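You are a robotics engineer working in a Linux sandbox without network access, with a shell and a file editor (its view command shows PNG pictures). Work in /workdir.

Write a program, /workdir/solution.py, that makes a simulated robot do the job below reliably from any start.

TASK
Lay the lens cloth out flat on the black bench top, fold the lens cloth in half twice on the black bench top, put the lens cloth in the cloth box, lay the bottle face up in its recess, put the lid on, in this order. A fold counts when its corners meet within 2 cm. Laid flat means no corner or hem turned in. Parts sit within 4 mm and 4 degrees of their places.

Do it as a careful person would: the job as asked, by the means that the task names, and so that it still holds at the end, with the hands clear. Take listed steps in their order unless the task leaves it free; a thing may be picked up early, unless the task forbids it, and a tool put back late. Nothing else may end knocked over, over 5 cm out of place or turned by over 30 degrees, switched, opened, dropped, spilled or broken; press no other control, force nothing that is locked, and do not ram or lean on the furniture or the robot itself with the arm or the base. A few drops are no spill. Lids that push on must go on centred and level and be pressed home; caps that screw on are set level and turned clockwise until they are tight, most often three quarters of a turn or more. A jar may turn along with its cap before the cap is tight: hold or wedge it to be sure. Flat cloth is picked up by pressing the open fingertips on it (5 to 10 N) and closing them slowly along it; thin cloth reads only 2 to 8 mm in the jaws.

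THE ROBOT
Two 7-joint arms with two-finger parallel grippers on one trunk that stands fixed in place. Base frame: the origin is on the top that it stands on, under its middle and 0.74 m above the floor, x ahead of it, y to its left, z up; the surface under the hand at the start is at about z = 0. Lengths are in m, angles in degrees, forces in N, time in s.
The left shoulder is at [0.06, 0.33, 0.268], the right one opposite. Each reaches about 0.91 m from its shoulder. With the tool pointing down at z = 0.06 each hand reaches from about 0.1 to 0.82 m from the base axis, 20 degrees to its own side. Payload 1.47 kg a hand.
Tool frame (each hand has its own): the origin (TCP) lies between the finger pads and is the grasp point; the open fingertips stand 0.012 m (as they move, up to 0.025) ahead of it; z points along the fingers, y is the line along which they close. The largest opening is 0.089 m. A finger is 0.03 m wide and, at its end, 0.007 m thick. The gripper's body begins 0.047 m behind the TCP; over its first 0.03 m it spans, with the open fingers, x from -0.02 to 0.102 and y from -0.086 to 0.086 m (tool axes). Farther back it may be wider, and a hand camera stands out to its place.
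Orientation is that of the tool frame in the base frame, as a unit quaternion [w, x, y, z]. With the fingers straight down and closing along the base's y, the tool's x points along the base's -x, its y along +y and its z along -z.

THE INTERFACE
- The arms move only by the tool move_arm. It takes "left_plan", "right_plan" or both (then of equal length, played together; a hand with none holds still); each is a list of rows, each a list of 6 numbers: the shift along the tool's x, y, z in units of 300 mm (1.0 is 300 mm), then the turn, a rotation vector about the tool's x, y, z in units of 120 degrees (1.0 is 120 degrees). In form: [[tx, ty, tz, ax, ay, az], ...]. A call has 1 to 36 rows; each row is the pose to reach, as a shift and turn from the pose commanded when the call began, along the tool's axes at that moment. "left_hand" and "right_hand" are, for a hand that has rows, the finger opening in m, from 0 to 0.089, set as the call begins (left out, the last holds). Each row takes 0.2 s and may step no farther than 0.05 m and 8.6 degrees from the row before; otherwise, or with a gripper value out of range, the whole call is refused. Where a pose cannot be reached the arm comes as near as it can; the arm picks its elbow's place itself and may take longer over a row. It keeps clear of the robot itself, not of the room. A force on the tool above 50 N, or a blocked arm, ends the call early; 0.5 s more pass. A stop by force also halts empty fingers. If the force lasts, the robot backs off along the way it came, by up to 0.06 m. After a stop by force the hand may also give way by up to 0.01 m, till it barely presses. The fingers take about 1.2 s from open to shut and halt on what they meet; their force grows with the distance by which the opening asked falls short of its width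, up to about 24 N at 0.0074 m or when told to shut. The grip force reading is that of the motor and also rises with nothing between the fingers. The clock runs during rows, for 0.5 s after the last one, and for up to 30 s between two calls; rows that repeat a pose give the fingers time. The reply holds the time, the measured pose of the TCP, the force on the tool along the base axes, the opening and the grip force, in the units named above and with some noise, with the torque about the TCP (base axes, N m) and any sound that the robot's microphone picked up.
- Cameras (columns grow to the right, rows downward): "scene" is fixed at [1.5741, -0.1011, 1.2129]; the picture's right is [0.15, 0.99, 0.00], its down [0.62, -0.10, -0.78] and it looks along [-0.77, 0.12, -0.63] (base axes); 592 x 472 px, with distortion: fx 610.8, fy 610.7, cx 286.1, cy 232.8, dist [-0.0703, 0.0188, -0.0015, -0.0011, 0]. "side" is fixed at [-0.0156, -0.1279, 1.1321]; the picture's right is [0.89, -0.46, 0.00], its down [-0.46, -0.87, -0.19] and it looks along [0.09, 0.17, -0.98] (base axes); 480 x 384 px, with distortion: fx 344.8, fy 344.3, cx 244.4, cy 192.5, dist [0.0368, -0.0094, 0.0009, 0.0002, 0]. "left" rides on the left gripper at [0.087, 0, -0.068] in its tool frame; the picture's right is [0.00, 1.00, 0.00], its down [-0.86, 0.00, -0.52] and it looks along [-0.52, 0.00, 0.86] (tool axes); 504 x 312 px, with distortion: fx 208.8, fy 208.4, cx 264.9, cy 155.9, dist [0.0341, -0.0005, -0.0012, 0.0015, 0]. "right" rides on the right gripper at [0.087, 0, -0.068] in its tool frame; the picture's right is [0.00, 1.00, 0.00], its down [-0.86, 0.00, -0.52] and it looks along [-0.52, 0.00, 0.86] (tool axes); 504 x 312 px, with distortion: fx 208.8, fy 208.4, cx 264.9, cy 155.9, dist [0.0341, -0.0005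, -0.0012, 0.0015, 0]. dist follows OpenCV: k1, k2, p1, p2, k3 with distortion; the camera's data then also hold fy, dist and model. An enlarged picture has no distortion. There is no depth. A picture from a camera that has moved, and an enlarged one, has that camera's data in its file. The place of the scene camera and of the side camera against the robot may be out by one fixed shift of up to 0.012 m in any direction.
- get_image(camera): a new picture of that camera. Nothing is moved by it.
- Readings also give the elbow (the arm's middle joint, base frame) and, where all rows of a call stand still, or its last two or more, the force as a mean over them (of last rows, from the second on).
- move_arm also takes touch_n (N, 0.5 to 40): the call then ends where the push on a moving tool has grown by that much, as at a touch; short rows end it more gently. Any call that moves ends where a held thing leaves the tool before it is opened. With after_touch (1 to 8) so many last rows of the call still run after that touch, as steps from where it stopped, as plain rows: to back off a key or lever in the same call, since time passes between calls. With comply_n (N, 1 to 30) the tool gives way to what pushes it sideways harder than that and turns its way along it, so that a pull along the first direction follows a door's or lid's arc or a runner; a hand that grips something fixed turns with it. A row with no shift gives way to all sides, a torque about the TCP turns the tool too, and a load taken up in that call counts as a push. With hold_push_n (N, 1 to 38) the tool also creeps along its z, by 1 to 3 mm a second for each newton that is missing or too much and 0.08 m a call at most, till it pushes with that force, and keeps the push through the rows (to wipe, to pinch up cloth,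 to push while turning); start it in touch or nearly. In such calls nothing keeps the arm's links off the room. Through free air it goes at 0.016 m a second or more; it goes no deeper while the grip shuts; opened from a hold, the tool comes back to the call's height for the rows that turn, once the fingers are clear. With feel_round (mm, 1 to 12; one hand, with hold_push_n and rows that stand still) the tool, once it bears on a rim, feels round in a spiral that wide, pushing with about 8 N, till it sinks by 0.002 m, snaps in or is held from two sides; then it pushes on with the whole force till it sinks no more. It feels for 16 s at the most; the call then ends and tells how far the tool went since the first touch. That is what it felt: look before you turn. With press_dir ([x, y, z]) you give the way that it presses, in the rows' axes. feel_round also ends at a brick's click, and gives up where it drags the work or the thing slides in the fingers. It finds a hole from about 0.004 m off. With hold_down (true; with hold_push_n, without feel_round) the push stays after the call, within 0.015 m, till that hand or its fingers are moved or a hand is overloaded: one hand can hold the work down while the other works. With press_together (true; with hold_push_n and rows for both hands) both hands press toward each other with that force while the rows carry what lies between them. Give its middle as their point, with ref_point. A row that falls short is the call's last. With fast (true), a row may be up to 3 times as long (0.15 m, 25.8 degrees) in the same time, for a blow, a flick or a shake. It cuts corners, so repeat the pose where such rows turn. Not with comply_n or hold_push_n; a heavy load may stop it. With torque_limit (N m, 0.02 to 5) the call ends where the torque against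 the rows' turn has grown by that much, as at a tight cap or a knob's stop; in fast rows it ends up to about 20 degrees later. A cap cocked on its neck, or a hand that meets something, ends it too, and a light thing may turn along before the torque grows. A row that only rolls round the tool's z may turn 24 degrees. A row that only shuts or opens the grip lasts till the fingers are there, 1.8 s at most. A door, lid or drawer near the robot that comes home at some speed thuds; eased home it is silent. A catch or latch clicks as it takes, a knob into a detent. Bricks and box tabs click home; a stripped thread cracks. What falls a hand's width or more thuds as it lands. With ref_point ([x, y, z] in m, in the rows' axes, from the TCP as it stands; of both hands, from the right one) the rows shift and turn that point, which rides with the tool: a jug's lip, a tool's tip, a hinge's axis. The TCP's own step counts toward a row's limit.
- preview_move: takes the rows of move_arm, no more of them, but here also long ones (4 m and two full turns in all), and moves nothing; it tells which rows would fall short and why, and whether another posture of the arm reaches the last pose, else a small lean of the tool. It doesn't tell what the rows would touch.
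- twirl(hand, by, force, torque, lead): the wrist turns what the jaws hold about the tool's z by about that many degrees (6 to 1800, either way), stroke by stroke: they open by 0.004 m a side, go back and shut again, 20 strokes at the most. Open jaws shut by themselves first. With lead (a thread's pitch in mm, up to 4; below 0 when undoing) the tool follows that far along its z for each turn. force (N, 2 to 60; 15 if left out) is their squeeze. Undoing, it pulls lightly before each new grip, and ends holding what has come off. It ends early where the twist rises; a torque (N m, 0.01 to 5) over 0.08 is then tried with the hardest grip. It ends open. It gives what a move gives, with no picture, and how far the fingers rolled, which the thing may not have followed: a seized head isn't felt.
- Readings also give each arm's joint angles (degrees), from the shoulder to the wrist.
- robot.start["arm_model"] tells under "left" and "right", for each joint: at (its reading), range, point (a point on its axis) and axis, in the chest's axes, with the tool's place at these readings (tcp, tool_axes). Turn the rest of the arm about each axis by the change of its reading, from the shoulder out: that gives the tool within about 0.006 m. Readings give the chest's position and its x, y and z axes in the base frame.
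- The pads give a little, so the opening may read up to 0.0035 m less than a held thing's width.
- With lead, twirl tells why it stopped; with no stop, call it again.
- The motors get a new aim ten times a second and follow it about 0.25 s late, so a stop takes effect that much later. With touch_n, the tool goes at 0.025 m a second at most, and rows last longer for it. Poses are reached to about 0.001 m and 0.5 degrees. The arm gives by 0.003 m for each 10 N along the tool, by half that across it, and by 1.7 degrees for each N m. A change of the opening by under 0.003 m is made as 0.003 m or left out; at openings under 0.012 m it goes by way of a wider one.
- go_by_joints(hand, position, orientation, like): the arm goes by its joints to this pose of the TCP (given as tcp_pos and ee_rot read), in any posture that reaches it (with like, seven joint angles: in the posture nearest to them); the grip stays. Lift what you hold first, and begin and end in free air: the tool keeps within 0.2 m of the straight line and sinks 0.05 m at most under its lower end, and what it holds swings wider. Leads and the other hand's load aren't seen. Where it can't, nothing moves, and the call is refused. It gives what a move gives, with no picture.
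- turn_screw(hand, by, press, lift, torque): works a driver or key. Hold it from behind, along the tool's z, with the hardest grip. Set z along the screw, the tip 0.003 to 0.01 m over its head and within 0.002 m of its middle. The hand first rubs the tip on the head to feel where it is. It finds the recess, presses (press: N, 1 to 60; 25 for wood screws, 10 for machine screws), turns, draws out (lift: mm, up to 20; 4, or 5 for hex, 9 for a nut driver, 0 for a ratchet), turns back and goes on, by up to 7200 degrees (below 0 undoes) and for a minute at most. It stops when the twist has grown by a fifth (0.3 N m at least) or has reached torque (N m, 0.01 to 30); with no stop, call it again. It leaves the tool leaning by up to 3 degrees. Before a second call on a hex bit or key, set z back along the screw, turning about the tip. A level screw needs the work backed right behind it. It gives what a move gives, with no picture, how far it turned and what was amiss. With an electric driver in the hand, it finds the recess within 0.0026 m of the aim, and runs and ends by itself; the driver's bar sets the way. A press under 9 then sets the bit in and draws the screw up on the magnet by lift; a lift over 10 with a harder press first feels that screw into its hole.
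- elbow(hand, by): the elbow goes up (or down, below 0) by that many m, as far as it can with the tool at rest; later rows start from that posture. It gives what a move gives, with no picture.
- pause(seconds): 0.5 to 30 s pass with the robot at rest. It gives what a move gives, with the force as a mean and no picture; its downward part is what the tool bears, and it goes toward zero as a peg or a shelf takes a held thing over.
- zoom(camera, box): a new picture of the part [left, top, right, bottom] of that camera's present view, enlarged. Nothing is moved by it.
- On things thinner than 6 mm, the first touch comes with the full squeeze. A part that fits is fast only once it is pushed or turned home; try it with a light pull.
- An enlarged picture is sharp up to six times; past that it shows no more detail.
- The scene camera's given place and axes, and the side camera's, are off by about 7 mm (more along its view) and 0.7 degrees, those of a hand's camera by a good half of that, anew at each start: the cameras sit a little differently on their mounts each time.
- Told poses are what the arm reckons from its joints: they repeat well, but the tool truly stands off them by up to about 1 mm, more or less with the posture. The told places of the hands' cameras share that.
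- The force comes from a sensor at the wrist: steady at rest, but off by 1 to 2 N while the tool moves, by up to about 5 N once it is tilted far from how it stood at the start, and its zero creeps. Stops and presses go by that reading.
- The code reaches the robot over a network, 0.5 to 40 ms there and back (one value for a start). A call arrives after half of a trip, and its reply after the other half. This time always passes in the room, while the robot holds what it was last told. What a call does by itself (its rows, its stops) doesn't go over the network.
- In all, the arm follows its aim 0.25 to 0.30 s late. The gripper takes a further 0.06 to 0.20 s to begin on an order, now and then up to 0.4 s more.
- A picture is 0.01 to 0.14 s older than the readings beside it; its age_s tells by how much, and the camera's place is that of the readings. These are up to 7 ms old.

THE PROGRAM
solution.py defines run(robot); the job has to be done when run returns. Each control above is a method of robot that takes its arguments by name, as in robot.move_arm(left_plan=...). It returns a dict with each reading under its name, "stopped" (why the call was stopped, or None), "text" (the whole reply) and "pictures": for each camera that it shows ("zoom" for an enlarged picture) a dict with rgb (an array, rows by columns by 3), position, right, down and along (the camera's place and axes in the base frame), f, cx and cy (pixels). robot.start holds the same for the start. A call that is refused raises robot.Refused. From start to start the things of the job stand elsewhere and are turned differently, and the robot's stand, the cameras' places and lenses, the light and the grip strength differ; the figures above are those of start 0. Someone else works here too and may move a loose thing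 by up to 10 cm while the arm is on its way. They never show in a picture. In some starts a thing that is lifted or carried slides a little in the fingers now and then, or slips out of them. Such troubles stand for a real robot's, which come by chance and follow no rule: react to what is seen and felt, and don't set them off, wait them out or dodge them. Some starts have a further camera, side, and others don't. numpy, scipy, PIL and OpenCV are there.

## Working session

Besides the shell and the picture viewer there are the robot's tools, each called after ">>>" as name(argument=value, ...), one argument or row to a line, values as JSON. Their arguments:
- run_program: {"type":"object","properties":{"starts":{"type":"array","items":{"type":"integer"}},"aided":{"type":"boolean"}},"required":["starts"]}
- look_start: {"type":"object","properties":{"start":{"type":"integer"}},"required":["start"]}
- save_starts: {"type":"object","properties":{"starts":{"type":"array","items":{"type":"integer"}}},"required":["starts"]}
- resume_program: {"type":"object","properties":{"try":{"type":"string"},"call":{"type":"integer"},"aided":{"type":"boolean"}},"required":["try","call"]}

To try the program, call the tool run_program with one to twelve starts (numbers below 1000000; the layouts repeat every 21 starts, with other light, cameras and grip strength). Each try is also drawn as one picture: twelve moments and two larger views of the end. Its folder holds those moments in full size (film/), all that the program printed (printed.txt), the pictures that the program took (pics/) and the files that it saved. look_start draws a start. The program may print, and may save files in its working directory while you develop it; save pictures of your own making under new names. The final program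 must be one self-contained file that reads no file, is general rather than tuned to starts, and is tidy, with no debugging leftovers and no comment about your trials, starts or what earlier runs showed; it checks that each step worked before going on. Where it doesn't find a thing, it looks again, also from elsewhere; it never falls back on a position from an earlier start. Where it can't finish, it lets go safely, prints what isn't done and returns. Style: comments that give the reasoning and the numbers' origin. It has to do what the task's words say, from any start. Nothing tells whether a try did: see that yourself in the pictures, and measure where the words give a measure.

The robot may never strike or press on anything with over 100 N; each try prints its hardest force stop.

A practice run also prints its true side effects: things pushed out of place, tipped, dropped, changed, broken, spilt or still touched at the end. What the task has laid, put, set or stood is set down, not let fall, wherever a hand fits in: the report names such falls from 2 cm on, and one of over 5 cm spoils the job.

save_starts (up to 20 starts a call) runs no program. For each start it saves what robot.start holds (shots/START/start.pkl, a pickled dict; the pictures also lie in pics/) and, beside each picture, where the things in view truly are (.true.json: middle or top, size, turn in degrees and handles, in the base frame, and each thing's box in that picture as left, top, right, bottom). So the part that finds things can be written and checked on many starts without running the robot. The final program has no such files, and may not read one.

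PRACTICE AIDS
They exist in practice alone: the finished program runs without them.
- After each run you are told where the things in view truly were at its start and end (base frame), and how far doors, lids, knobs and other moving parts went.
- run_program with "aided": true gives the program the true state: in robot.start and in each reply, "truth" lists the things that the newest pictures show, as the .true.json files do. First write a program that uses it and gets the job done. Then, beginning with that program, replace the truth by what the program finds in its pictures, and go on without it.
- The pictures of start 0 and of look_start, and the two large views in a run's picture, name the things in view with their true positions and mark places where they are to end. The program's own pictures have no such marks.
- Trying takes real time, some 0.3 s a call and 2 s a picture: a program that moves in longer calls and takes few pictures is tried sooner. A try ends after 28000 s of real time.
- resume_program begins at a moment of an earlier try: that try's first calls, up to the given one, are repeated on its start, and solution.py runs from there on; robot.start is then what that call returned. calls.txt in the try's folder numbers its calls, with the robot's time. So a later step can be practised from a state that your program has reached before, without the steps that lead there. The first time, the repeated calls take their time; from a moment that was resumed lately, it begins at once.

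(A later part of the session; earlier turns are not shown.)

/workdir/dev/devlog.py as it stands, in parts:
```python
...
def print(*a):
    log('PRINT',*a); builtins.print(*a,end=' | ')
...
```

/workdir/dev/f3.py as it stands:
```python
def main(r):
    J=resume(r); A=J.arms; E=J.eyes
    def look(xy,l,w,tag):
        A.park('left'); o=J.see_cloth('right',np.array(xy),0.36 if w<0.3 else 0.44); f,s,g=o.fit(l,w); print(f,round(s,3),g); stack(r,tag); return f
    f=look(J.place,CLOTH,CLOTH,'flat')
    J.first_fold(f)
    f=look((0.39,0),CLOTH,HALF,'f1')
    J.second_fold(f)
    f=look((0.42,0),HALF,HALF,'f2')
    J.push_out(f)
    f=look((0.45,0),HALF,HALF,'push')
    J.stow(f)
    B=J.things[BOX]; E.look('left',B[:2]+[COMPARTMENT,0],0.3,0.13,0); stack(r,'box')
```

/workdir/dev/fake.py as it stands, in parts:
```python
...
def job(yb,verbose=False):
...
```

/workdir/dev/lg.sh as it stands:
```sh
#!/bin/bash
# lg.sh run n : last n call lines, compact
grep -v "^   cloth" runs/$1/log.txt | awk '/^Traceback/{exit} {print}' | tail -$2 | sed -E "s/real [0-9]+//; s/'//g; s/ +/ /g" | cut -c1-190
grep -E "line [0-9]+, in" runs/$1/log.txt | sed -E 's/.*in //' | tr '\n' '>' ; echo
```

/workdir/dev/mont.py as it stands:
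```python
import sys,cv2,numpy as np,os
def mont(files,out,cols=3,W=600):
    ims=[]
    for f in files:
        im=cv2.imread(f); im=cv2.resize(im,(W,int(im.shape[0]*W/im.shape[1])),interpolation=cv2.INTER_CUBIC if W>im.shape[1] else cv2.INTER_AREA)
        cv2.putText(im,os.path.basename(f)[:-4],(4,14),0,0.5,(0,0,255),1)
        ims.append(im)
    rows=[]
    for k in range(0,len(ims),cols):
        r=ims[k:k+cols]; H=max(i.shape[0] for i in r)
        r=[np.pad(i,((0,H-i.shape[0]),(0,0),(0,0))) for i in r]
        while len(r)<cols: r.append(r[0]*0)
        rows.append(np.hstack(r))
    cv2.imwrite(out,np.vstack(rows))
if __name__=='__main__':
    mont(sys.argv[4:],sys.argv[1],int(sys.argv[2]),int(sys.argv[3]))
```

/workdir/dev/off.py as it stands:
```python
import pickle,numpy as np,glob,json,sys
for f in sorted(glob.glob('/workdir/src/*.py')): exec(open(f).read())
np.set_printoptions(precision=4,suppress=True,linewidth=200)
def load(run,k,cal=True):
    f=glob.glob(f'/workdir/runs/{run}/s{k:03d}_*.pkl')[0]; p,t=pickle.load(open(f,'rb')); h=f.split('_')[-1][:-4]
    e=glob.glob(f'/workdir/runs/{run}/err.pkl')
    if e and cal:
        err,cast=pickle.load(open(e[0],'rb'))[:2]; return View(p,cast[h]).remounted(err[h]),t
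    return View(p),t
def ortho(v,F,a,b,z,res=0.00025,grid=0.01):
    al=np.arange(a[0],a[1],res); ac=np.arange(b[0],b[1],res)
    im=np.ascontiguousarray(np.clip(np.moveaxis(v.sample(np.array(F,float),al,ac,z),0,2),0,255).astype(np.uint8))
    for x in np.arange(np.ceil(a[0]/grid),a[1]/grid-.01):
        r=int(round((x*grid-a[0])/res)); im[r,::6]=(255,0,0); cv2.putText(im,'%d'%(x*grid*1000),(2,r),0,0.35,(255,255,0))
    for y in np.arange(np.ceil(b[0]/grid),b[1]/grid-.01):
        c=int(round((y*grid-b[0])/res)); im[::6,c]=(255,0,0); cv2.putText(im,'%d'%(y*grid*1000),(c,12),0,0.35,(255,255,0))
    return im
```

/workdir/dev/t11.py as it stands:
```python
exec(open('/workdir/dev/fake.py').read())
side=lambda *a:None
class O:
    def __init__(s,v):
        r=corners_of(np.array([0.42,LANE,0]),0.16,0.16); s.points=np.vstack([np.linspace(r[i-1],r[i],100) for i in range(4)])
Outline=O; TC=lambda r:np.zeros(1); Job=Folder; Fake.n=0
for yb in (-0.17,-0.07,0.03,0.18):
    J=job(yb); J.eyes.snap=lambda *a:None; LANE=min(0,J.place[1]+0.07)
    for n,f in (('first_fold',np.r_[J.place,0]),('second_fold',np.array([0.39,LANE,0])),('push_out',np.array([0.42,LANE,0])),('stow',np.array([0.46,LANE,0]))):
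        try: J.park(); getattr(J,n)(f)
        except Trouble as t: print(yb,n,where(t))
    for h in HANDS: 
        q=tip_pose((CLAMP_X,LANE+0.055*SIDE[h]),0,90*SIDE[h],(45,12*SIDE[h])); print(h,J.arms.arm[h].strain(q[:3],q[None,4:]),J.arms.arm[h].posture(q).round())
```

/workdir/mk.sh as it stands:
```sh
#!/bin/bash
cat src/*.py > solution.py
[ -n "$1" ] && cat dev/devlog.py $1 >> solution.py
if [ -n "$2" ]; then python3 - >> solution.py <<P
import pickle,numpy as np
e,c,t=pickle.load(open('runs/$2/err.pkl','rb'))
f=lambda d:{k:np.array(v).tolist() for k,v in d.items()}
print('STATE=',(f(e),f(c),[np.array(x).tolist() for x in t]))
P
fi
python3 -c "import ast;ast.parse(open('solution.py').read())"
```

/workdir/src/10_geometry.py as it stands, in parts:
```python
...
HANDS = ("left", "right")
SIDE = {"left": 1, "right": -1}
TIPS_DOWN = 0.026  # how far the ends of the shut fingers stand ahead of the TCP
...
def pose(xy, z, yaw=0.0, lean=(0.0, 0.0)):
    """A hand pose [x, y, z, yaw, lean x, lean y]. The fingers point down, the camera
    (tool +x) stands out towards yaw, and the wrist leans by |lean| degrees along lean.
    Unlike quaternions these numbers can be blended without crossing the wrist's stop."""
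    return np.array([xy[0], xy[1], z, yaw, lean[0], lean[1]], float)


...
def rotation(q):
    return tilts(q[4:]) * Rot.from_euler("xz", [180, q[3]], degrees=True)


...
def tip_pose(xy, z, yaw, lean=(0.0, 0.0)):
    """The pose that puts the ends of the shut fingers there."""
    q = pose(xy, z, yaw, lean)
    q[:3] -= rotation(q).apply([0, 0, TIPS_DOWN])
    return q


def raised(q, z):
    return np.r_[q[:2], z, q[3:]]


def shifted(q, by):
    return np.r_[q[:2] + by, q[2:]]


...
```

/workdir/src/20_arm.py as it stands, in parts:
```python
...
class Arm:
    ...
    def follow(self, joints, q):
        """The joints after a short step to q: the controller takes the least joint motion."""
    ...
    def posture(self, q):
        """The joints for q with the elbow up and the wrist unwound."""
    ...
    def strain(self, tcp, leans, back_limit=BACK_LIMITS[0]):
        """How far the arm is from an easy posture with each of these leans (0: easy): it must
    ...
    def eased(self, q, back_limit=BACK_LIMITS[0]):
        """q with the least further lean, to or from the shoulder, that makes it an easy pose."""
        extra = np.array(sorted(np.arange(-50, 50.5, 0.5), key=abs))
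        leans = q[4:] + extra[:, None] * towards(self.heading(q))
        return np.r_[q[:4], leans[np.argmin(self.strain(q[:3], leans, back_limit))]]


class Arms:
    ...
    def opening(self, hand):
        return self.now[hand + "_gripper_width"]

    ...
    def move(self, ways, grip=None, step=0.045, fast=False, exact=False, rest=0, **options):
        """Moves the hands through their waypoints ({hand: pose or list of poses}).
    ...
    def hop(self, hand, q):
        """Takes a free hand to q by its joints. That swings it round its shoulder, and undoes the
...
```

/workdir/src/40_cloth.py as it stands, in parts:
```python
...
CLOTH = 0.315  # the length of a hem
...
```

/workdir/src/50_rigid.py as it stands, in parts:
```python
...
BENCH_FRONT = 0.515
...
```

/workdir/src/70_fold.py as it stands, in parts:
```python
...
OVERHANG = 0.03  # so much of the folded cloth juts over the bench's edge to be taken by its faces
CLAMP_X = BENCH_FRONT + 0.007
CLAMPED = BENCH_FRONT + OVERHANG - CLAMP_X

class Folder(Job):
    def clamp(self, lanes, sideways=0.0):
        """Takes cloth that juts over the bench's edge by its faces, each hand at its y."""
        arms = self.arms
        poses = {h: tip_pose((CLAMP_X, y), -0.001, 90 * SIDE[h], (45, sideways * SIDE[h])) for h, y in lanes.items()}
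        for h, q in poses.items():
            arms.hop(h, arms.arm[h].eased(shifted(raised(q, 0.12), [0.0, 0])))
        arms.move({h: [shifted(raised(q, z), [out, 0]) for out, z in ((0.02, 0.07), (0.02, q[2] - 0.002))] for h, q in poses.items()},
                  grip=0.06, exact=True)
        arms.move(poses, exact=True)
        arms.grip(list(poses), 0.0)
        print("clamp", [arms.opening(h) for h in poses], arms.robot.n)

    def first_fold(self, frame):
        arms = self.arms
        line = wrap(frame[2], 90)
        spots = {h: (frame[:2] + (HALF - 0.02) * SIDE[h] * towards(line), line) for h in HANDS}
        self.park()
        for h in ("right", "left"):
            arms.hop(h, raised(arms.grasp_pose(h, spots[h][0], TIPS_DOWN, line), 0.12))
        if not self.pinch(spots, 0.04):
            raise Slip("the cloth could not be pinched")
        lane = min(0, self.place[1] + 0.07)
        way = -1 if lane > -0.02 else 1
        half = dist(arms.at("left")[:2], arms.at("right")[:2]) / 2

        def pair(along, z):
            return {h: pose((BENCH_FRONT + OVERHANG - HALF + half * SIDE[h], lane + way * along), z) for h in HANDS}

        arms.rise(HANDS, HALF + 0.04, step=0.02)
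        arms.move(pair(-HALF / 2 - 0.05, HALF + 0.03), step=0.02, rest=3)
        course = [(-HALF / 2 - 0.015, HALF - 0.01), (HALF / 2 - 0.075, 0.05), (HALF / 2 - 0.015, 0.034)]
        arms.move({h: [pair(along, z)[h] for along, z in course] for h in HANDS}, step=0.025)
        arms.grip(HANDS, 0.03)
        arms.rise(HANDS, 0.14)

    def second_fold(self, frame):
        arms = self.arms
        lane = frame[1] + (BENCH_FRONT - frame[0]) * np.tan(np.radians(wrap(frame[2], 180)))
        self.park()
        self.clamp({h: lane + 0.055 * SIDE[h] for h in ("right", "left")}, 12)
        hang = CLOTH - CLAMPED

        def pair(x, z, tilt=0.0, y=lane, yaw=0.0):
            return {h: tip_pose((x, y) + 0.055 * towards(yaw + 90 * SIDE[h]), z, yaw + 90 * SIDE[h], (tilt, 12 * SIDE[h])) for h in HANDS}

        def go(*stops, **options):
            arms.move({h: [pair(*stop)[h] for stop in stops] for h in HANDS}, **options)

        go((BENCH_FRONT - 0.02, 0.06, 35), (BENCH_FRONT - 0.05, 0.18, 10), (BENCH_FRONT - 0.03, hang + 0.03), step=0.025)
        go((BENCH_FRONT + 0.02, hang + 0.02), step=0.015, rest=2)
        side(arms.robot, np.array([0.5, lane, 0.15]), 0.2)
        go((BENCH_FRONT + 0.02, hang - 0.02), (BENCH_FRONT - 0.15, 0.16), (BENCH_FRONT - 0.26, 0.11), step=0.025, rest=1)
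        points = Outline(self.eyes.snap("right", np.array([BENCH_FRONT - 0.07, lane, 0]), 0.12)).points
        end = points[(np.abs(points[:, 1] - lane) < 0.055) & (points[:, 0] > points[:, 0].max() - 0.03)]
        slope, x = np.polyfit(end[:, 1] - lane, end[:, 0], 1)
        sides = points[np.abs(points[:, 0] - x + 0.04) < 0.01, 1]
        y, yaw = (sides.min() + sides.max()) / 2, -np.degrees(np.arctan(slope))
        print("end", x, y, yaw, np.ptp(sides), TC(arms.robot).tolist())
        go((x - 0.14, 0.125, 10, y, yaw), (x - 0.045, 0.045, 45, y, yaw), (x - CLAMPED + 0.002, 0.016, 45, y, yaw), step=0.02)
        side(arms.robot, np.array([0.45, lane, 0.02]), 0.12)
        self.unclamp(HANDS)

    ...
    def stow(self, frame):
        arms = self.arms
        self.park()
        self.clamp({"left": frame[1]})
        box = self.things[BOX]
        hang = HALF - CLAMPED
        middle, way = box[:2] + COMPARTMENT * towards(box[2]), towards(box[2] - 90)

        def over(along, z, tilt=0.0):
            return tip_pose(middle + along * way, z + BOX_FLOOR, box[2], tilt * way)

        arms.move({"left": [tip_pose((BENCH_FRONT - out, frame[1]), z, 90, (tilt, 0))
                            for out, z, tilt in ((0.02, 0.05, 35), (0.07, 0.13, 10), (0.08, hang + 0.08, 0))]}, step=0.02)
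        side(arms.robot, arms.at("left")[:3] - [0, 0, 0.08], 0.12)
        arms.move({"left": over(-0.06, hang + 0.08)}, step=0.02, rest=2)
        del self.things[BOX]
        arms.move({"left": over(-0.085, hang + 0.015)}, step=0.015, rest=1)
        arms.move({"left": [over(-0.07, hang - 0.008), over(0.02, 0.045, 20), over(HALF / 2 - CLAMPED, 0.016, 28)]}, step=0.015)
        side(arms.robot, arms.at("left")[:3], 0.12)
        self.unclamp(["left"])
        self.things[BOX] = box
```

```bash
cd /workdir && cat > dev/t12.py <<'E'
exec(open('/workdir/dev/fake.py').read())
J=job(0.03); A=J.arms
for lane in (0,-0.05,0.05):
  for tilt in (30,35,40,45):
    for sw in (12,):
      out=[]
      for h in HANDS:
        q=tip_pose((CLAMP_X,lane+0.055*SIDE[h]),0,90*SIDE[h],(tilt,sw*SIDE[h])); arm=A.arm[h]; j=arm.posture(q)
        out.append('%s %.3f %s'%(h[0],arm.strain(q[:3],q[None,4:])[0],j.round().astype(int)))
      print(lane,tilt,sw,*out)
h='left'; arm=A.arm[h]
q=tip_pose((CLAMP_X,0.055),0,90,(35,12)); j=arm.posture(q); prev=q
for x,z,t in ((.495,.06,30),(.465,.18,10),(.485,.32,0),(.535,.31,0),(.535,.27,0),(.365,.16,0),(.255,.11,0),(.36,.125,10),(.455,.045,35),(.48,.016,35)):
    q=tip_pose((x,0.055),z,90,(t,12))
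    for s in np.linspace(0,1,8): j=arm.follow(j,prev+(q-prev)*s)
    prev=q; print(x,z,t,j.round().astype(int),arm.strain(q[:3],q[None,4:]),arm.posture(q).round().astype(int))
E
python3 dev/t12.py
```

```text
0 30 12 l 0.000 [25 49 -6 80 26 78 98] r 0.000 [25 49 -6 80 26 78 98]
0 35 12 l 0.000 [24 55 -7 71 27 86 99] r 0.000 [24 55 -7 71 27 86 99]
0 40 12 l 0.000 [ 23  61  -7  61  28  95 101] r 0.000 [ 23  61  -7  61  28  95 101]
0 45 12 l 0.005 [ 21  69  -7  48  29 104 103] r 0.005 [ 21  69  -7  48  29 104 103]
-0.05 30 12 l 0.000 [ 29  53  -7  73  28  80 103] r 0.000 [21 46 -6 85 24 77 94]
-0.05 35 12 l 0.000 [ 28  59  -7  63  29  88 104] r 0.000 [20 51 -7 77 25 85 95]
-0.05 40 12 l 0.001 [ 26  67  -7  51  31  97 106] r 0.000 [19 57 -7 68 25 93 96]
-0.05 45 12 l 0.021 [ 23  80  -5  28  32 110 111] r 0.000 [ 18  64  -7  57  26 102  98]
0.05 30 12 l 0.000 [21 46 -6 85 24 77 94] r 0.000 [ 29  53  -7  73  28  80 103]
0.05 35 12 l 0.000 [20 51 -7 77 25 85 95] r 0.000 [ 28  59  -7  63  29  88 104]
0.05 40 12 l 0.000 [19 57 -7 68 25 93 96] r 0.001 [ 26  67  -7  51  31  97 106]
0.05 45 12 l 0.000 [ 18  64  -7  57  26 102  98] r 0.021 [ 23  80  -5  28  32 110 111]
0.495 0.06 30 [ 28  39  -8  88  27  80 100] [0.] [ 27  38  -6  88  26  80 100]
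0.465 0.18 10 [ 37   8 -10 112  18  65 108] [0.] [ 28   8  -1 112  17  65 109]
0.485 0.32 0 [ 38   0 -10 100  11  75 115] [0.] [ 26   0   2 100  11  75 115]
0.535 0.31 0 [ 36   9 -12  90  13  76 111] [0.] [ 25   9   0  91  11  76 113]
0.535 0.27 0 [ 36   9 -12  97  14  70 110] [0.] [ 26   9   0  97  12  69 112]
0.365 0.16 0 [ 42 -14  -5 141  12  46 120] [0.] [ 29 -14   8 141  16  47 117]
0.255 0.11 0 [ 48 -25   3 160  15  36 129] [0.] [ 39 -26  13 160  22  38 124]
0.36 0.125 10 [ 44  -5 -10 136  19  51 112] [0.] [ 32  -5   3 136  20  52 111]
0.455 0.045 35 [ 32  38 -12  93  30  82  97] [0.] [28 38 -7 93 27 81 99]
0.48 0.016 35 [ 30  45 -12  86  31  82  97] [0.] [27 45 -7 86 28 81 98]
```

```bash
cd /workdir && python3 - <<'E'
s=open('src/70_fold.py').read()
s=s.replace("(45, sideways * SIDE[h])","(TILT, sideways * SIDE[h])").replace("CLAMP_X = ","TILT = 37\nCLAMP_X = ")
s=s.replace("way = -1 if lane > -0.02 else 1","way = 1")
s=s.replace("(BENCH_FRONT - 0.02, 0.06, 35)","(BENCH_FRONT - 0.02, 0.06, 30)").replace("0.045, 45, y, yaw","0.045, TILT, y, yaw").replace("0.016, 45, y, yaw","0.016, TILT, y, yaw")
s=s.replace("((0.02, 0.05, 35)","((0.02, 0.05, 30)")
s=s.replace("((0.02, 0.07), (0.02, q[2] - 0.002))","((0.012, 0.07), (0.012, q[2] - 0.002))")
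open('src/70_fold.py','w').write(s)
E
sed -i '$d' dev/t11.py; sed -i '$d' dev/t11.py; python3 dev/t11.py
```

```text
clamp [0.002, 0.002] 0
end 0.5000000000000002 -0.05250000000000001 -1.0942959902897559e-13 0.15999999999999998 [0.0]
-0.17 stow the left arm cannot reach that way [('stow', 94), ('clamp', 18), ('move', 242)]
clamp [0.002, 0.002] 0
end 0.5 0.0 -1.5806497637518696e-13 0.16 [0.0]
-0.07 stow the left arm cannot reach that way [('stow', 94), ('clamp', 18), ('move', 242)]
clamp [0.002, 0.002] 0
end 0.5 0.0 -1.5806497637518696e-13 0.16 [0.0]
0.03 stow the left arm cannot reach that way [('stow', 94), ('clamp', 18), ('move', 242)]
clamp [0.002, 0.002] 0
end 0.5 0.0 -1.5806497637518696e-13 0.16 [0.0]
0.18 stow the left arm cannot reach that way [('stow', 94), ('clamp', 18), ('move', 242)]
```

```bash
cd /workdir && cat > dev/t12.py <<'E'
exec(open('/workdir/dev/fake.py').read())
J=job(0.03); A=J.arms
h='left'; arm=A.arm[h]
for sw in (0,12):
  q=tip_pose((CLAMP_X,0.0),0,90,(37,sw)); e=arm.eased(raised(q,0.12)); print(e,arm.posture(e).round(),arm.strain(e[:3],e[None,4:]))
  for z in (0.12,0.07,0.02):
    p=shifted(raised(q,z),[0.012,0]); print(z,arm.strain(p[:3],p[None,4:]),arm.posture(p).round())
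E
python3 dev/t12.py
```

```text
[ 0.5376 -0.      0.12   90.     32.4751  3.1265] [ 30.  55.  -7.  52.  22. 101. 114.] [0.]
0.12 [0.0333] [ 28.  65.  -6.  36.  21. 113. 117.]
0.07 [0.0286] [ 21. 101.  10. -23.  12. 132. 128.]
0.02 [0.0276] [ 25.  93.  -3.  -0.  21. 120. 121.]
[ 0.5375  0.005   0.12   90.     37.     12.    ] [ 27.  55.  -7.  55.  30. 101. 109.] [0.]
0.12 [0.0055] [ 26.  59.  -7.  48.  30. 104. 110.]
0.07 [0.0014] [ 26.  62.  -7.  51.  30.  99. 108.]
0.02 [0.0014] [ 26.  66.  -6.  51.  30.  95. 106.]
```

```bash
cd /workdir && python3 - <<'E'
s=open('src/70_fold.py').read()
s=s.replace('''    def clamp(self, lanes, sideways=0.0):''','''    def clamp(self, lanes):''')
s=s.replace('''        poses = {h: tip_pose((CLAMP_X, y), -0.001, 90 * SIDE[h], (TILT, sideways * SIDE[h])) for h, y in lanes.items()}
''','''        for tilt in range(42, 24, -1):
            poses = {h: tip_pose((CLAMP_X, y), -0.001, 90 * SIDE[h], (tilt, 12 * SIDE[h])) for h, y in lanes.items()}
            if all(arms.arm[h].strain(q[:3] + [0.012, 0, 0.04], q[None, 4:])[0] == 0 for h, q in poses.items()):
                break
''')
s=s.replace('for h in ("right", "left")}, 12)','for h in ("right", "left")})').replace('print("clamp", ','print("clamp", tilt, ')
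s=s.replace("z, 90, (tilt, 0))","z, 90, (tilt, 12))")
open('src/70_fold.py','w').write(s)
E
python3 dev/t11.py && ./mk.sh dev/f3.py 024_start2
```

```text
clamp 36 [0.002, 0.002] 0
end 0.5000000000000002 -0.05250000000000001 -1.0942959902897559e-13 0.15999999999999998 [0.0]
clamp 31 [0.002] 0
clamp 41 [0.002, 0.002] 0
end 0.5 0.0 -1.5806497637518696e-13 0.16 [0.0]
clamp 36 [0.002] 0
clamp 41 [0.002, 0.002] 0
end 0.5 0.0 -1.5806497637518696e-13 0.16 [0.0]
clamp 36 [0.002] 0
clamp 41 [0.002, 0.002] 0
end 0.5 0.0 -1.5806497637518696e-13 0.16 [0.0]
clamp 36 [0.002] 0
```

>>> resume_program(
  try="037_start2",
  call=194,
  aided=true,
)

```text
start 2: the program ran to its end; ended at 371 s after 32 calls; force stops 0; side effects: none; picture: runs/041_start2/film.png
truly, at the start (base frame, m): lens cloth middle [0.244, 0.02, 0.02], its own corners [[0.269, -0.047, 0.001], [0.246, 0.034, 0.001], [0.214, 0.162, 0.001], [0.307, 0.046, 0.001]], 20% lying open; black bench top top [0.165, 0.03, 0.0], turned 90.0 degrees; cloth box top [0.343, 0.38, 0.004], turned 90.0 degrees; cleaner bottle middle [0.023, -0.206, 0.014], turned -93.0 degrees; box lid middle [0.331, -0.409, 0.019], turned 87.0 degrees; cloth box middle [0.305, 0.38, 0.025], turned 90.0 degrees
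truly, at the end (base frame, m): lens cloth middle [0.39, -0.012, 0.004], its own corners [[0.236, -0.075, 0.001], [0.25, -0.083, 0.01], [0.487, -0.126, 0.003], [0.536, -0.073, -0.028]], 47% lying open; black bench top top [0.165, 0.03, 0.0], turned 90.0 degrees; cloth box top [0.343, 0.38, 0.004], turned 90.0 degrees; cleaner bottle middle [0.023, -0.206, 0.014], turned -93.0 degrees; box lid middle [0.331, -0.409, 0.019], turned 87.0 degrees; cloth box middle [0.305, 0.38, 0.025], turned 90.0 degrees
[ 0.339  0.037 89.946] 0.003 [0.001 0.001 0.002 0.002] | flat #4 [[177, 193, 1], [184, -120, 8], [497, -118, 5], [493, 192, 1]] top 0.01 | [ 0.377  0.002 -0.101] 0.015 [0.007 0.004 0.01  0.008] | f1 #25 [[227, -75, 1], [235, -76, 11], [539, -74, -19], [537, -69, -20]] top 0.014 | clamp 41 [0.0009, 0.0] 31 | EXC Slip('stopped in row 11 (right hand): the held thing left the tool; the commanded pose is now the me
```

```bash
cd /workdir && dev/lg.sh 041_start2 24; ls runs/041_start2 runs/041_start2/film
```

```text
 right [ 0.354 0. 0.268 -0.116 -17.945 -0.097] F [0.3, 0.4, 0.1] w 0.0887 0.1 j [42, -14, 11, 129, -14, 55, 60]
[#25 355s ] zoom {camera: right, box: [118, 0, 411, 269]}
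PRINT [ 0.377 0.002 -0.101] 0.015 [0.007 0.004 0.01 0.008]
PRINT f1 #25 [[227, -75, 1], [235, -76, 11], [539, -74, -19], [537, -69, -20]] top 0.014
[#26 358s ] go_by_joints {}
 right [ 0.42 -0.45 0.26 -0. -0.229 -0.229] F [0.2, 0.1, 0.2] w 0.0887 0.1 j [-16, -18, -2, 130, 0, 68, -18]
[#27 361s ] go_by_joints {}
 right [ 0.539 -0.058 0.119 -89.826 41.253 -11.802] F [-0.6, 0.8, 1.3] w 0.0887 0.0 j [22, 54, -6, 56, 27, 106, 105]
[#28 364s ] go_by_joints {}
 left [ 0.539 0.061 0.12 90.087 41.045 11.891] F [-0.6, -0.8, -0.4] w 0.0295 0.0 j [20, 54, -4, 57, 26, 105, 105]
[#29 366s ] move_arm {right_plan: 4, left_plan: 4, right_hand: 0.06, left_hand: 0.06}
 left [ 0.551 0.062 0.016 89.739 41. 12.016] F [-0.9, -0.8, -0.8] w 0.0595 0.0 j [20, 66, -3, 52, 25, 98, 102]
 right [ 0.551 -0.058 0.016 -90.261 40.866 -12.287] F [-0.1, 0.1, 1.3] w 0.0601 0.1 j [21, 66, -5, 52, 27, 98, 102]
[#30 366s ] move_arm {right_plan: 1, left_plan: 1}
 left [ 0.538 0.062 0.018 89.913 40.982 12.078] F [-0.6, -0.6, -1.0] w 0.0595 0.0 j [22, 62, -6, 59, 28, 96, 100]
 right [ 0.539 -0.059 0.019 -89.826 40.888 -11.959] F [-0.2, 0.8, 1.8] w 0.0601 0.1 j [22, 62, -6, 58, 27, 96, 101]
[#31 368s ] move_arm {right_plan: 1, left_plan: 1, right_hand: 0.0, left_hand: 0.0}
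 left [ 0.538 0.062 0.018 90.174 40.847 12.247] F [-0.3, -0.8, -0.5] w 0.0 23.1 j [22, 61, -6, 60, 28, 95, 100]
 right [ 0.539 -0.058 0.019 -89.826 40.888 -11.959] F [-0.5, 0.5, 1.9] w 0.0009 28.1 j [22, 62, -6, 58, 27, 96, 101]
PRINT clamp 41 [0.0009, 0.0] 31
[#32 371s ] move_arm {left_plan: 15, right_plan: 15}
 left [ 0.474 0.062 0.235 89.918 7.89 11.938] F [-0.4, -0.8, -0.7] w 0.0 22.6 j [37, 5, -10, 109, 16, 67, 109]
 right [ 0.473 -0.058 0.236 -89.918 8.053 -11.776] F [-0.1, 0.2, 0.5] w 0.0 22.7 j [39, 5, -12, 109, 16, 67, 110]
 !! [stopped in row 11 (right hand): the held thing left the tool; the commanded pose is now the measured one]
run>main>second_fold>go>move>_play>
runs/041_start2:
calls.txt
err.pkl
film
film.png
log.txt
pics
printed.txt
s004_right.pkl
s004_right.png
s025_right.pkl
s025_right.png
solution.py

runs/041_start2/film:
00_261s.png
01_275s.png
02_275s.png
03_290s.png
04_306s.png
05_306s.png
06_325s.png
07_325s.png
08_344s.png
09_364s.png
10_364s.png
11_371s.png
```

```bash
cd /workdir && python3 - <<'E'
s=open('src/70_fold.py').read()
a=s.index("    def clamp("); b=s.index("    def first_fold")
s=s[:a]+'''    def clamp(self, lanes):
        """Takes cloth that juts over the bench's edge by its faces, each hand at its y."""
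        arms = self.arms

        def scoop(hand, out, z, opening=0.088):
            """The pose that puts the outer finger's tip so far beyond the edge."""
            q = pose((BENCH_FRONT + out, lanes[hand]), z, 90 * SIDE[hand], (tilt, 12 * SIDE[hand]))
            q[:3] -= rotation(q).apply([0, SIDE[hand] * opening / 2, finger_length(opening)])
            q[1] = lanes[hand] + 0.005 * SIDE[hand]
            return q

        for tilt in range(42, 24, -1):
            if all(arms.arm[h].strain(q[:3], q[None, 4:])[0] == 0 for h in lanes for q in (scoop(h, 0.042, 0.03), scoop(h, 0.005, 0.03, 0))):
                break
        low = max(-0.042, 0.010 - 0.088 * np.sin(np.radians(tilt)))
        for h in lanes:
            arms.hop(h, arms.arm[h].eased(raised(scoop(h, 0.04, 0), 0.12)))
        arms.move({h: scoop(h, 0.042, 0.0) for h in lanes}, grip=0.088, exact=True, rest=2)
        arms.move({h: [scoop(h, *at) for at in ((0.042, low), (0.011, low))] for h in lanes}, step=0.015, exact=True)
        side(arms.robot, np.array([0.52, list(lanes.values())[0], 0.0]), 0.1)
        arms.move({h: [scoop(h, *at) for at in ((0.014, -0.02), (0.006, 0.004))] for h in lanes}, step=0.01, exact=True)
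        side(arms.robot, np.array([0.52, list(lanes.values())[0], 0.0]), 0.1)
        arms.move({h: [scoop(h, 0.006, 0.004, w) for w in np.linspace(0.088, 0.004, 7)] for h in lanes}, grip=0.0, exact=True, rest=2)
        side(arms.robot, np.array([0.52, list(lanes.values())[0], 0.0]), 0.1)
        print("clamp", tilt, [arms.opening(h) for h in lanes], arms.robot.n)

'''+s[b:]
s=s.replace('''class Folder(Job):''','''def finger_length(opening):
    """How far the fingertips stand ahead of the TCP: they swing on links 0.055 long."""
    return TIPS_DOWN - 0.055 + np.sqrt(0.055 ** 2 - (opening / 2 - 0.0085) ** 2)


class Folder(Job):''')
open('src/70_fold.py','w').write(s)
s=open('dev/f3.py').read()
s=s.replace("""    f=look(J.place,CLOTH,CLOTH,'flat')
    J.first_fold(f)
""","")
open('dev/f4.py','w').write(s)
E
cat > dev/t13.py <<'E'
exec(open('/workdir/dev/fake.py').read())
for h in HANDS: print(rotation(pose((0,0),0,90*SIDE[h],(40,0))).apply([0,SIDE[h],0]))
E
python3 dev/t13.py; python3 dev/t11.py && ./mk.sh dev/f4.py 024_start2
```

```text
[ 0.766  -0.     -0.6428]
[ 0.766   0.     -0.6428]
clamp 40 [0.002, 0.002] 0
end 0.5000000000000002 -0.05250000000000001 -1.0942959902897559e-13 0.15999999999999998 [0.0]
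clamp 34 [0.002] 0
clamp 42 [0.002, 0.002] 0
end 0.5 0.0 -1.5806497637518696e-13 0.16 [0.0]
clamp 40 [0.002] 0
clamp 42 [0.002, 0.002] 0
end 0.5 0.0 -1.5806497637518696e-13 0.16 [0.0]
clamp 40 [0.002] 0
clamp 42 [0.002, 0.002] 0
end 0.5 0.0 -1.5806497637518696e-13 0.16 [0.0]
clamp 40 [0.002] 0
```

>>> resume_program(
  try="041_start2",
  call=219,
  aided=true,
)

```text
start 2: the program ran to its end; ended at 440 s after 67 calls; force stops 0; side effects: none; picture: runs/042_start2/film.png
truly, at the start (base frame, m): lens cloth middle [0.244, 0.02, 0.02], its own corners [[0.269, -0.047, 0.001], [0.246, 0.034, 0.001], [0.214, 0.162, 0.001], [0.307, 0.046, 0.001]], 20% lying open; black bench top top [0.165, 0.03, 0.0], turned 90.0 degrees; cloth box top [0.343, 0.38, 0.004], turned 90.0 degrees; cleaner bottle middle [0.023, -0.206, 0.014], turned -93.0 degrees; box lid middle [0.331, -0.409, 0.019], turned 87.0 degrees; cloth box middle [0.305, 0.38, 0.025], turned 90.0 degrees
truly, at the end (base frame, m): lens cloth middle [0.363, 0.37, 0.021], its own corners [[0.304, 0.277, 0.006], [0.313, 0.363, 0.005], [0.342, 0.342, 0.007], [0.397, 0.355, 0.022]], 24% lying open; black bench top top [0.165, 0.03, 0.0], turned 90.0 degrees; cloth box top [0.343, 0.378, 0.004], turned 90.0 degrees; cleaner bottle middle [0.023, -0.206, 0.014], turned -93.0 degrees; box lid middle [0.331, -0.409, 0.019], turned 87.0 degrees; cloth box middle [0.305, 0.378, 0.025], turned 90.0 degrees; yellow lead plug middle [0.253, 0.764, 0.006], turned 90.0 degrees; yellow test lead middle [0.373, 0.786, 0.003]
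[ 0.377  0.002 -0.095] 0.015 [0.007 0.004 0.01  0.008] | f1 #4 [[227, -75, 1], [235, -76, 11], [539, -74, -19], [537, -69, -20]] top 0.014 | clamp 42 [0.0115, 0.0031] 17 | end 0.49659612372471257 0.028054313131744592 -10.029263389132746 0.20059781171787766 [[0.512, 0.004, 0.001], [0.475, -0.072, 0.006], [0.258, -0.07, 0.144], [0.299, 0.067, 0.052]] | [ 0.436  0.035 85.238] 0.029 [0.001 0.012 0.002 0.001] | f2 #33 [[512, -8, 1], [456, -75, 7], [519, -48, 4], [426, 78, 3]] top 0.026 | [ 0.452  0.037 84.436] 0.029 [0.002 0.009 0.003 0.001] | push #41 [[527, -5, -7], [473, -73, 6], [534, -47, -9], [443, 79, 3]] top 0.026 | clamp 42 [0.0077] 53 | box #67 [[304, 277, 6], [313, 363, 5], [342, 342, 7], [397, 355, 22]] top 0.072 |
```

```bash
cd /workdir && ls runs/042_start2/*.png | tr '\n' ' '; python3 dev/mont.py /tmp/m.png 4 400 $(ls runs/042_start2/s*.png)
```

```text
runs/042_start2/film.png runs/042_start2/s004_right.png runs/042_start2/s011_scene.png runs/042_start2/s014_scene.png runs/042_start2/s017_scene.png runs/042_start2/s021_scene.png runs/042_start2/s023_right.png runs/042_start2/s026_scene.png runs/042_start2/s033_right.png runs/042_start2/s041_right.png runs/042_start2/s047_scene.png runs/042_start2/s050_scene.png runs/042_start2/s053_scene.png runs/042_start2/s056_scene.png runs/042_start2/s061_scene.png runs/042_start2/s067_left.png 
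```

View /tmp/m.png

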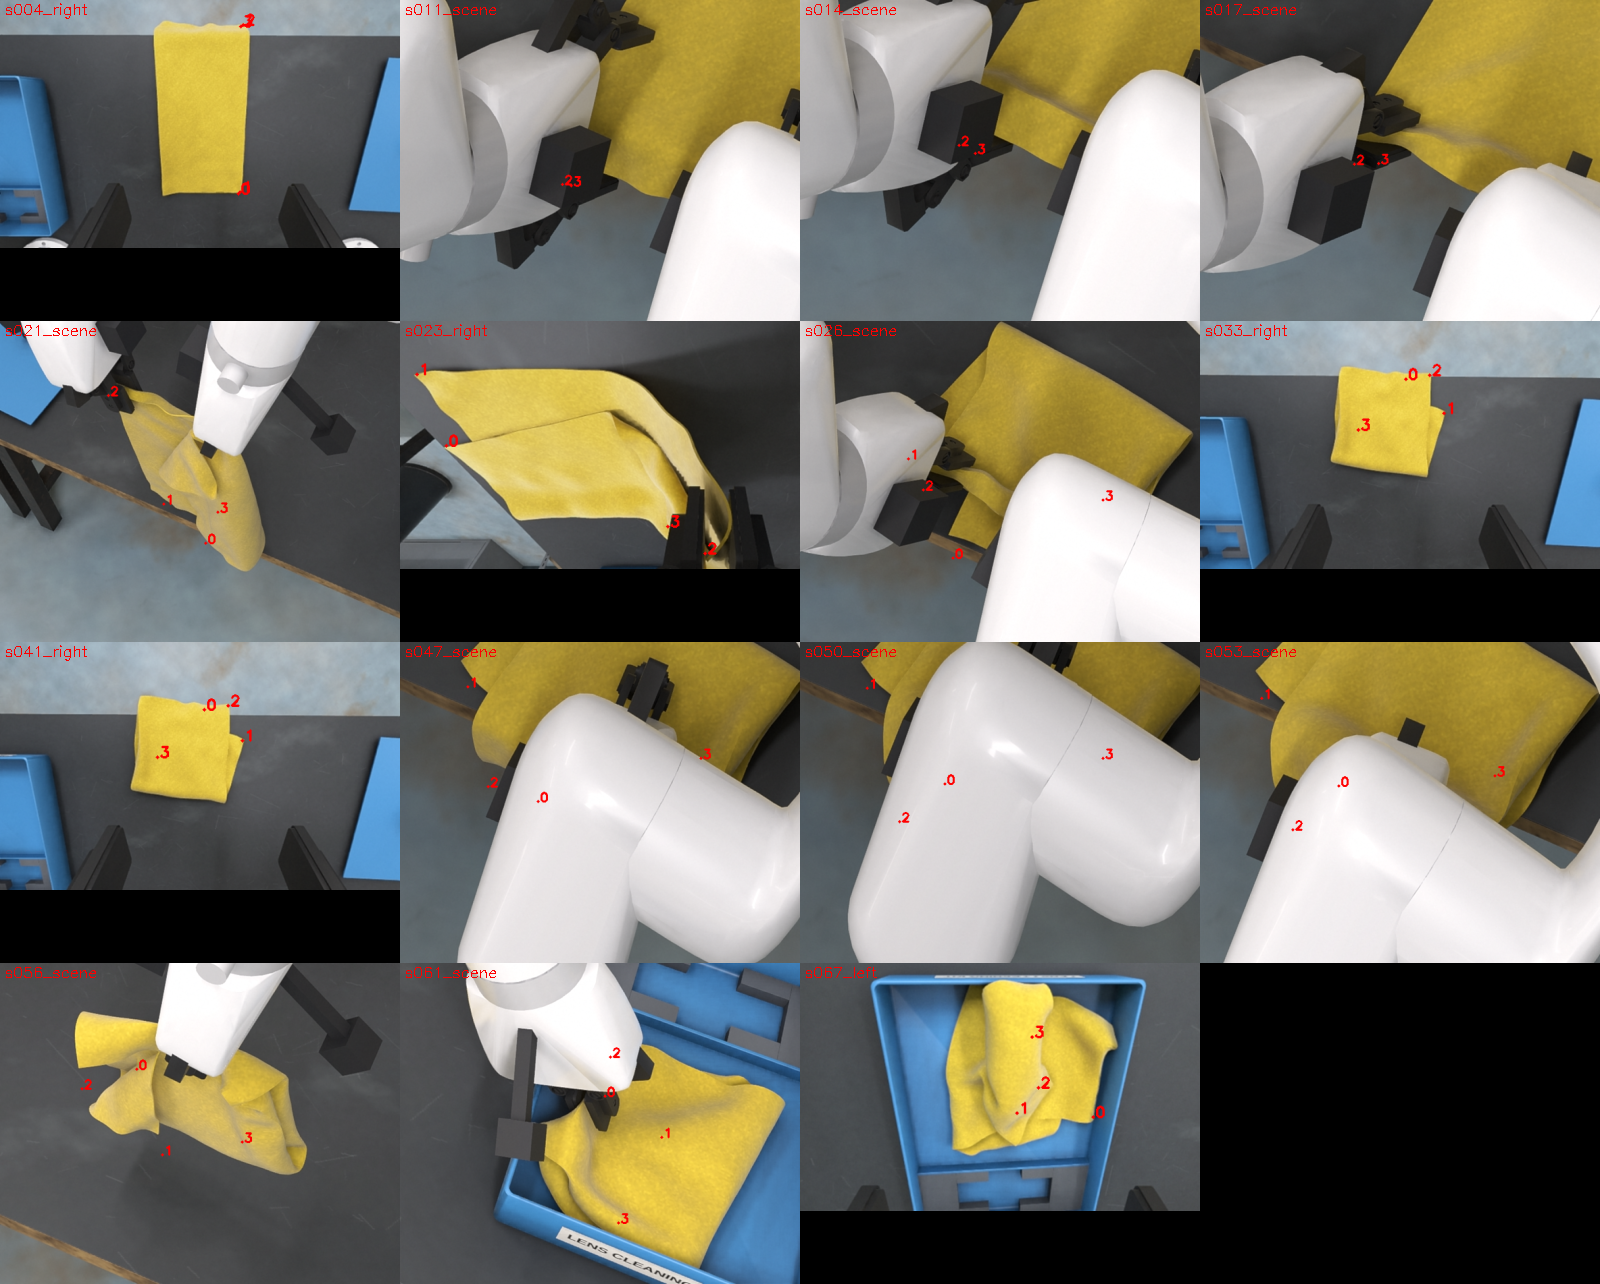

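```bash
cd /workdir && sed -n '/#10 /,/#27 /p' runs/042_start2/log.txt | sed -E "s/real [0-9]+//; s/'//g; s/ +/ /g; s/ j \[.*//" | cut -c1-170
```

```text
[#10 368s ] get_image {camera: scene}
[#11 368s ] zoom {camera: scene, box: [178, 305, 269, 395]}
 cloth [[0.227, -0.075, 0.001], [0.235, -0.076, 0.011], [0.539, -0.074, -0.019], [0.537, -0.069, -0.02]] 0.51 top 0.014
[#12 370s ] move_arm {right_plan: 6, left_plan: 6}
 left [ 0.498 0.061 0.042 90. 42.027 12.126] F [-0.5, -0.8, -0.7] w 0.088 0.0
 right [ 0.497 -0.059 0.043 -89.913 42.213 -12.263] F [-0.2, 0.9, 1.8] w 0.0887 0.0
[#13 370s ] get_image {camera: scene}
[#14 370s ] zoom {camera: scene, box: [178, 305, 269, 395]}
 cloth [[0.227, -0.075, 0.001], [0.235, -0.076, 0.011], [0.532, -0.074, 0.024], [0.531, -0.064, 0.02]] 0.5 top 0.028
[#15 372s ] move_arm {right_plan: 9, left_plan: 9, right_hand: 0.0, left_hand: 0.0}
 left [ 0.536 0.062 0.025 90.175 42.247 11.772] F [-0.8, -0.6, 1.7] w 0.0031 27.7
 right [ 0.536 -0.059 0.024 -89.826 41.844 -11.721] F [-0.9, 0.7, 1.7] w 0.0115 27.9
[#16 372s ] get_image {camera: scene}
[#17 372s ] zoom {camera: scene, box: [178, 305, 269, 395]}
 cloth [[0.234, -0.068, 0.001], [0.244, -0.071, 0.01], [0.544, -0.07, 0.025], [0.534, -0.061, 0.014]] 0.47 top 0.028
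PRINT clamp 42 [0.0115, 0.0031] 17
[#18 376s ] move_arm {left_plan: 15, right_plan: 15}
 left [ 0.483 0.062 0.346 89.837 -0.227 11.938] F [-0.3, -0.9, -1.0] w 0.0028 28.2
 right [ 0.485 -0.058 0.348 -90.326 0.047 -12.099] F [-0.2, 0.1, 0.0] w 0.0112 28.4
[#19 378s ] move_arm {left_plan: 6, right_plan: 6}
 left [ 0.535 0.062 0.338 89.837 -0.308 12.018] F [-0.6, -0.8, -0.8] w 0.0028 27.8
 right [ 0.535 -0.059 0.337 -89.837 -0.145 -12.179] F [-0.5, 0.0, 0.1] w 0.0112 27.8
[#20 378s ] get_image {camera: scene}
[#21 378s ] zoom {camera: scene, box: [141, 213, 351, 424]}
 cloth [[0.52, 0.007, 0.0], [0.506, -0.064, 0.036], [0.54, -0.07, 0.344], [0.568, 0.063, 0.243]] 0.09 top 0.344
[#22 382s ] move_arm {left_plan: 17, right_plan: 17}
 left [ 0.254 0.061 0.137 90.326 0.372 12.1 ] F [-0.2, -0.6, -0.7] w 0.0028 28.1
 right [ 0.255 -0.059 0.136 -90.407 0.038 -12.09 ] F [-0.5, -0.3, 0.5] w 0.0112 27.7
[#23 382s ] zoom {camera: right, box: [0, 46, 204, 251]}
 cloth [[0.512, 0.004, 0.001], [0.475, -0.072, 0.006], [0.258, -0.07, 0.144], [0.299, 0.067, 0.052]] 0.43 top 0.144
PRINT end 0.49659612372471257 0.028054313131744592 -10.029263389132746 0.20059781171787766 [[0.512, 0.004, 0.001], [0.475, -0.072, 0.006], [0.258, -0.07, 0.144], [0.299, 
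[#24 386s ] move_arm {left_plan: 16, right_plan: 16}
 left [ 0.501 0.086 0.037 80.016 37.118 11.934] F [-0.5, -0.9, 0.1] w 0.0028 28.1
 right [ 0.482 -0.03 0.036 -100.062 36.857 -11.786] F [-0.4, 0.7, 1.7] w 0.0109 28.5
[#25 386s ] get_image {camera: scene}
[#26 386s ] zoom {camera: scene, box: [206, 274, 316, 383]}
 cloth [[0.512, -0.008, 0.001], [0.458, -0.074, 0.006], [0.489, -0.041, 0.04], [0.426, 0.073, 0.003]] 0.28 top 0.042
[#27 387s ] move_arm {left_plan: 1, right_plan: 1, left_hand: 0.016, right_hand: 0.016}
```

```bash
cd /workdir && for r in 037 038 039 040; do echo "== $r"; grep PRINT runs/${r}_start2/log.txt | cut -c1-200; tail -12 runs/${r}_start2/solution.py | grep -E "double\(|box_in"; ls runs/${r}_start2/s*.png | sed 's/.*\///' | tr '\n' ' '; done
```

```text
== 037
PRINT state #5 z [1 5 5 1] [305, 304, 304, 311] d02 445 s [14, 10] top 0.012 1.0
PRINT c3 0.04 #13 z [1 5 5 1] [306, 304, 312, 317] d02 446 s [14, 1] top 0.011 0.98
PRINT c3 0.025 #19 z [1 5 5 1] [307, 304, 309, 314] d02 446 s [13, 5] top 0.011 0.98
PRINT c1 0.04 #27 z [1 8 5 1] [311, 312, 310, 316] d02 445 s [4, 2] top 0.011 0.98
PRINT c1 0.025 #33 z [1 8 5 1] [313, 313, 310, 316] d02 446 s [3, 3] top 0.01 1.0
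PRINT [ 0.339  0.037 89.94 ] 0.0027719523518122124 [0.    0.001 0.002 0.003]
PRINT pinch True [0.0028, 0.0028] #49
PRINT laid #52
PRINT #60 [[180, 80, 5], [188, 76, 5], [501, 71, 1], [497, 77, 1]] 0.014
PRINT [  0.341   0.002 179.339] 0.006099226080400505 [0.003 0.001 0.002 0.001]
PRINT pinch False [0.0121, 0.004] #70
PRINT laid #73
PRINT #80 [[321, 57, 4], [319, 42, 6], [324, 49, 1], [359, 71, 10]] 0.035
PRINT [ 0.41  -0.01   5.395] 0.013220557827540363 [0.001 0.001 0.004 0.   ]
    o=double(J,f[:2],line,CLOTH/2-0.02,CLOTH/2,line-90,goal,0.04,dict(left=line,right=line))
    o=double(J,f[:2],line,0.055,CLOTH/2,line-90,np.array([0.40,0.0]),0.06,dict(left=line,right=line-180),splay=12)
s005_right.png s013_left.png s019_left.png s027_right.png s033_right.png s037_right.png s060_right.png s080_right.png == 038
PRINT [  0.342   0.001 179.363] 0.0063187760315375485 [0.003 0.001 0.002 0.001]
PRINT pinch True [0.0037, 0.0025] #16
PRINT laid #21
PRINT #28 [[321, 75, 3], [324, 67, 3], [329, 83, 8], [352, 85, 7]] 0.02
PRINT [ 0.4   -0.    86.333] 0.009761283861619174 [0.002 0.001 0.004 0.001]
PRINT pinch True 0.0031 #37
PRINT laid #43
PRINT [[382, 459, 5], [366, 467, 9], [411, 456, 14], [402, 431, 5]] 0.034 [0.343 0.38 ]
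    o=double(J,f[:2],line,0.055,CLOTH/2,line-90,np.array([0.40,0.0]),0.04,dict(left=line,right=line-180),splay=12)
    box_in(J,f,wrap(f[2],90))
s004_right.png s019_scene.png s028_right.png s040_scene.png s048_left.png == 039
PRINT [  0.342   0.002 179.355] 0.00630502738915556 [0.003 0.001 0.002 0.001]
PRINT pinch True [0.0025, 0.0025] #16
PRINT laid #21
PRINT #28 [[342, 79, 1], [310, -100, 4], [396, -73, 1], [348, 56, 1]] 0.04
PRINT [ 0.418 -0.015 86.745] 0.06078682079226737 [0.    0.014 0.011 0.001]
PRINT pinch True 0.0043 #37
PRINT laid #43
PRINT [[440, 448, 5], [298, 459, 5], [286, 347, 5], [404, 403, 5]] 0.069 [0.343 0.38 ]
    o=double(J,f[:2],line,0.055,CLOTH/2,line-90,np.array([0.42,0.0]),0.04,dict(left=line,right=line-180),splay=12,drag=0.08)
    box_in2(J,f,wrap(f[2],90))
s004_right.png s019_scene.png s028_right.png s040_scene.png s049_left.png == 040
PRINT [  0.342   0.002 179.355] 0.00630502738915556 [0.003 0.001 0.002 0.001]
PRINT pinch False [0.0121, 0.0043] #14
PRINT laid #19
PRINT #26 [[342, 52, 15], [337, 22, 3], [354, 26, 16], [369, 66, 12]] 0.033
PRINT [ 0.43  -0.012 97.444] 0.013999767553427758 [0.    0.003 0.001 0.003]
PRINT pinch 0.0043 27.4 #36
PRINT laid #42
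PRINT [[428, 444, 25], [404, 461, 9], [432, 452, 12], [388, 409, 5]] 0.035 [0.343 0.38 ]
    o=double(J,f[:2],line,0.055,CLOTH/2,line-90,np.array([0.42,0.0]),0.06,dict(left=line,right=line-180),splay=12,drag=0.08)
    box_in3(J,f,wrap(f[2],90))
s004_right.png s017_scene.png s026_right.png s039_scene.png s044_scene.png s050_left.png 
```

```bash
cd /workdir/runs && python3 ../dev/mont.py /tmp/m.png 4 400 037_start2/s080_right.png 038_start2/s019_scene.png 038_start2/s028_right.png 038_start2/s040_scene.png 038_start2/s048_left.png 039_start2/s019_scene.png 039_start2/s028_right.png 040_start2/s017_scene.png 040_start2/s026_right.png 040_start2/s039_scene.png 040_start2/s044_scene.png 040_start2/s050_left.png
```

```text
(no output)
```

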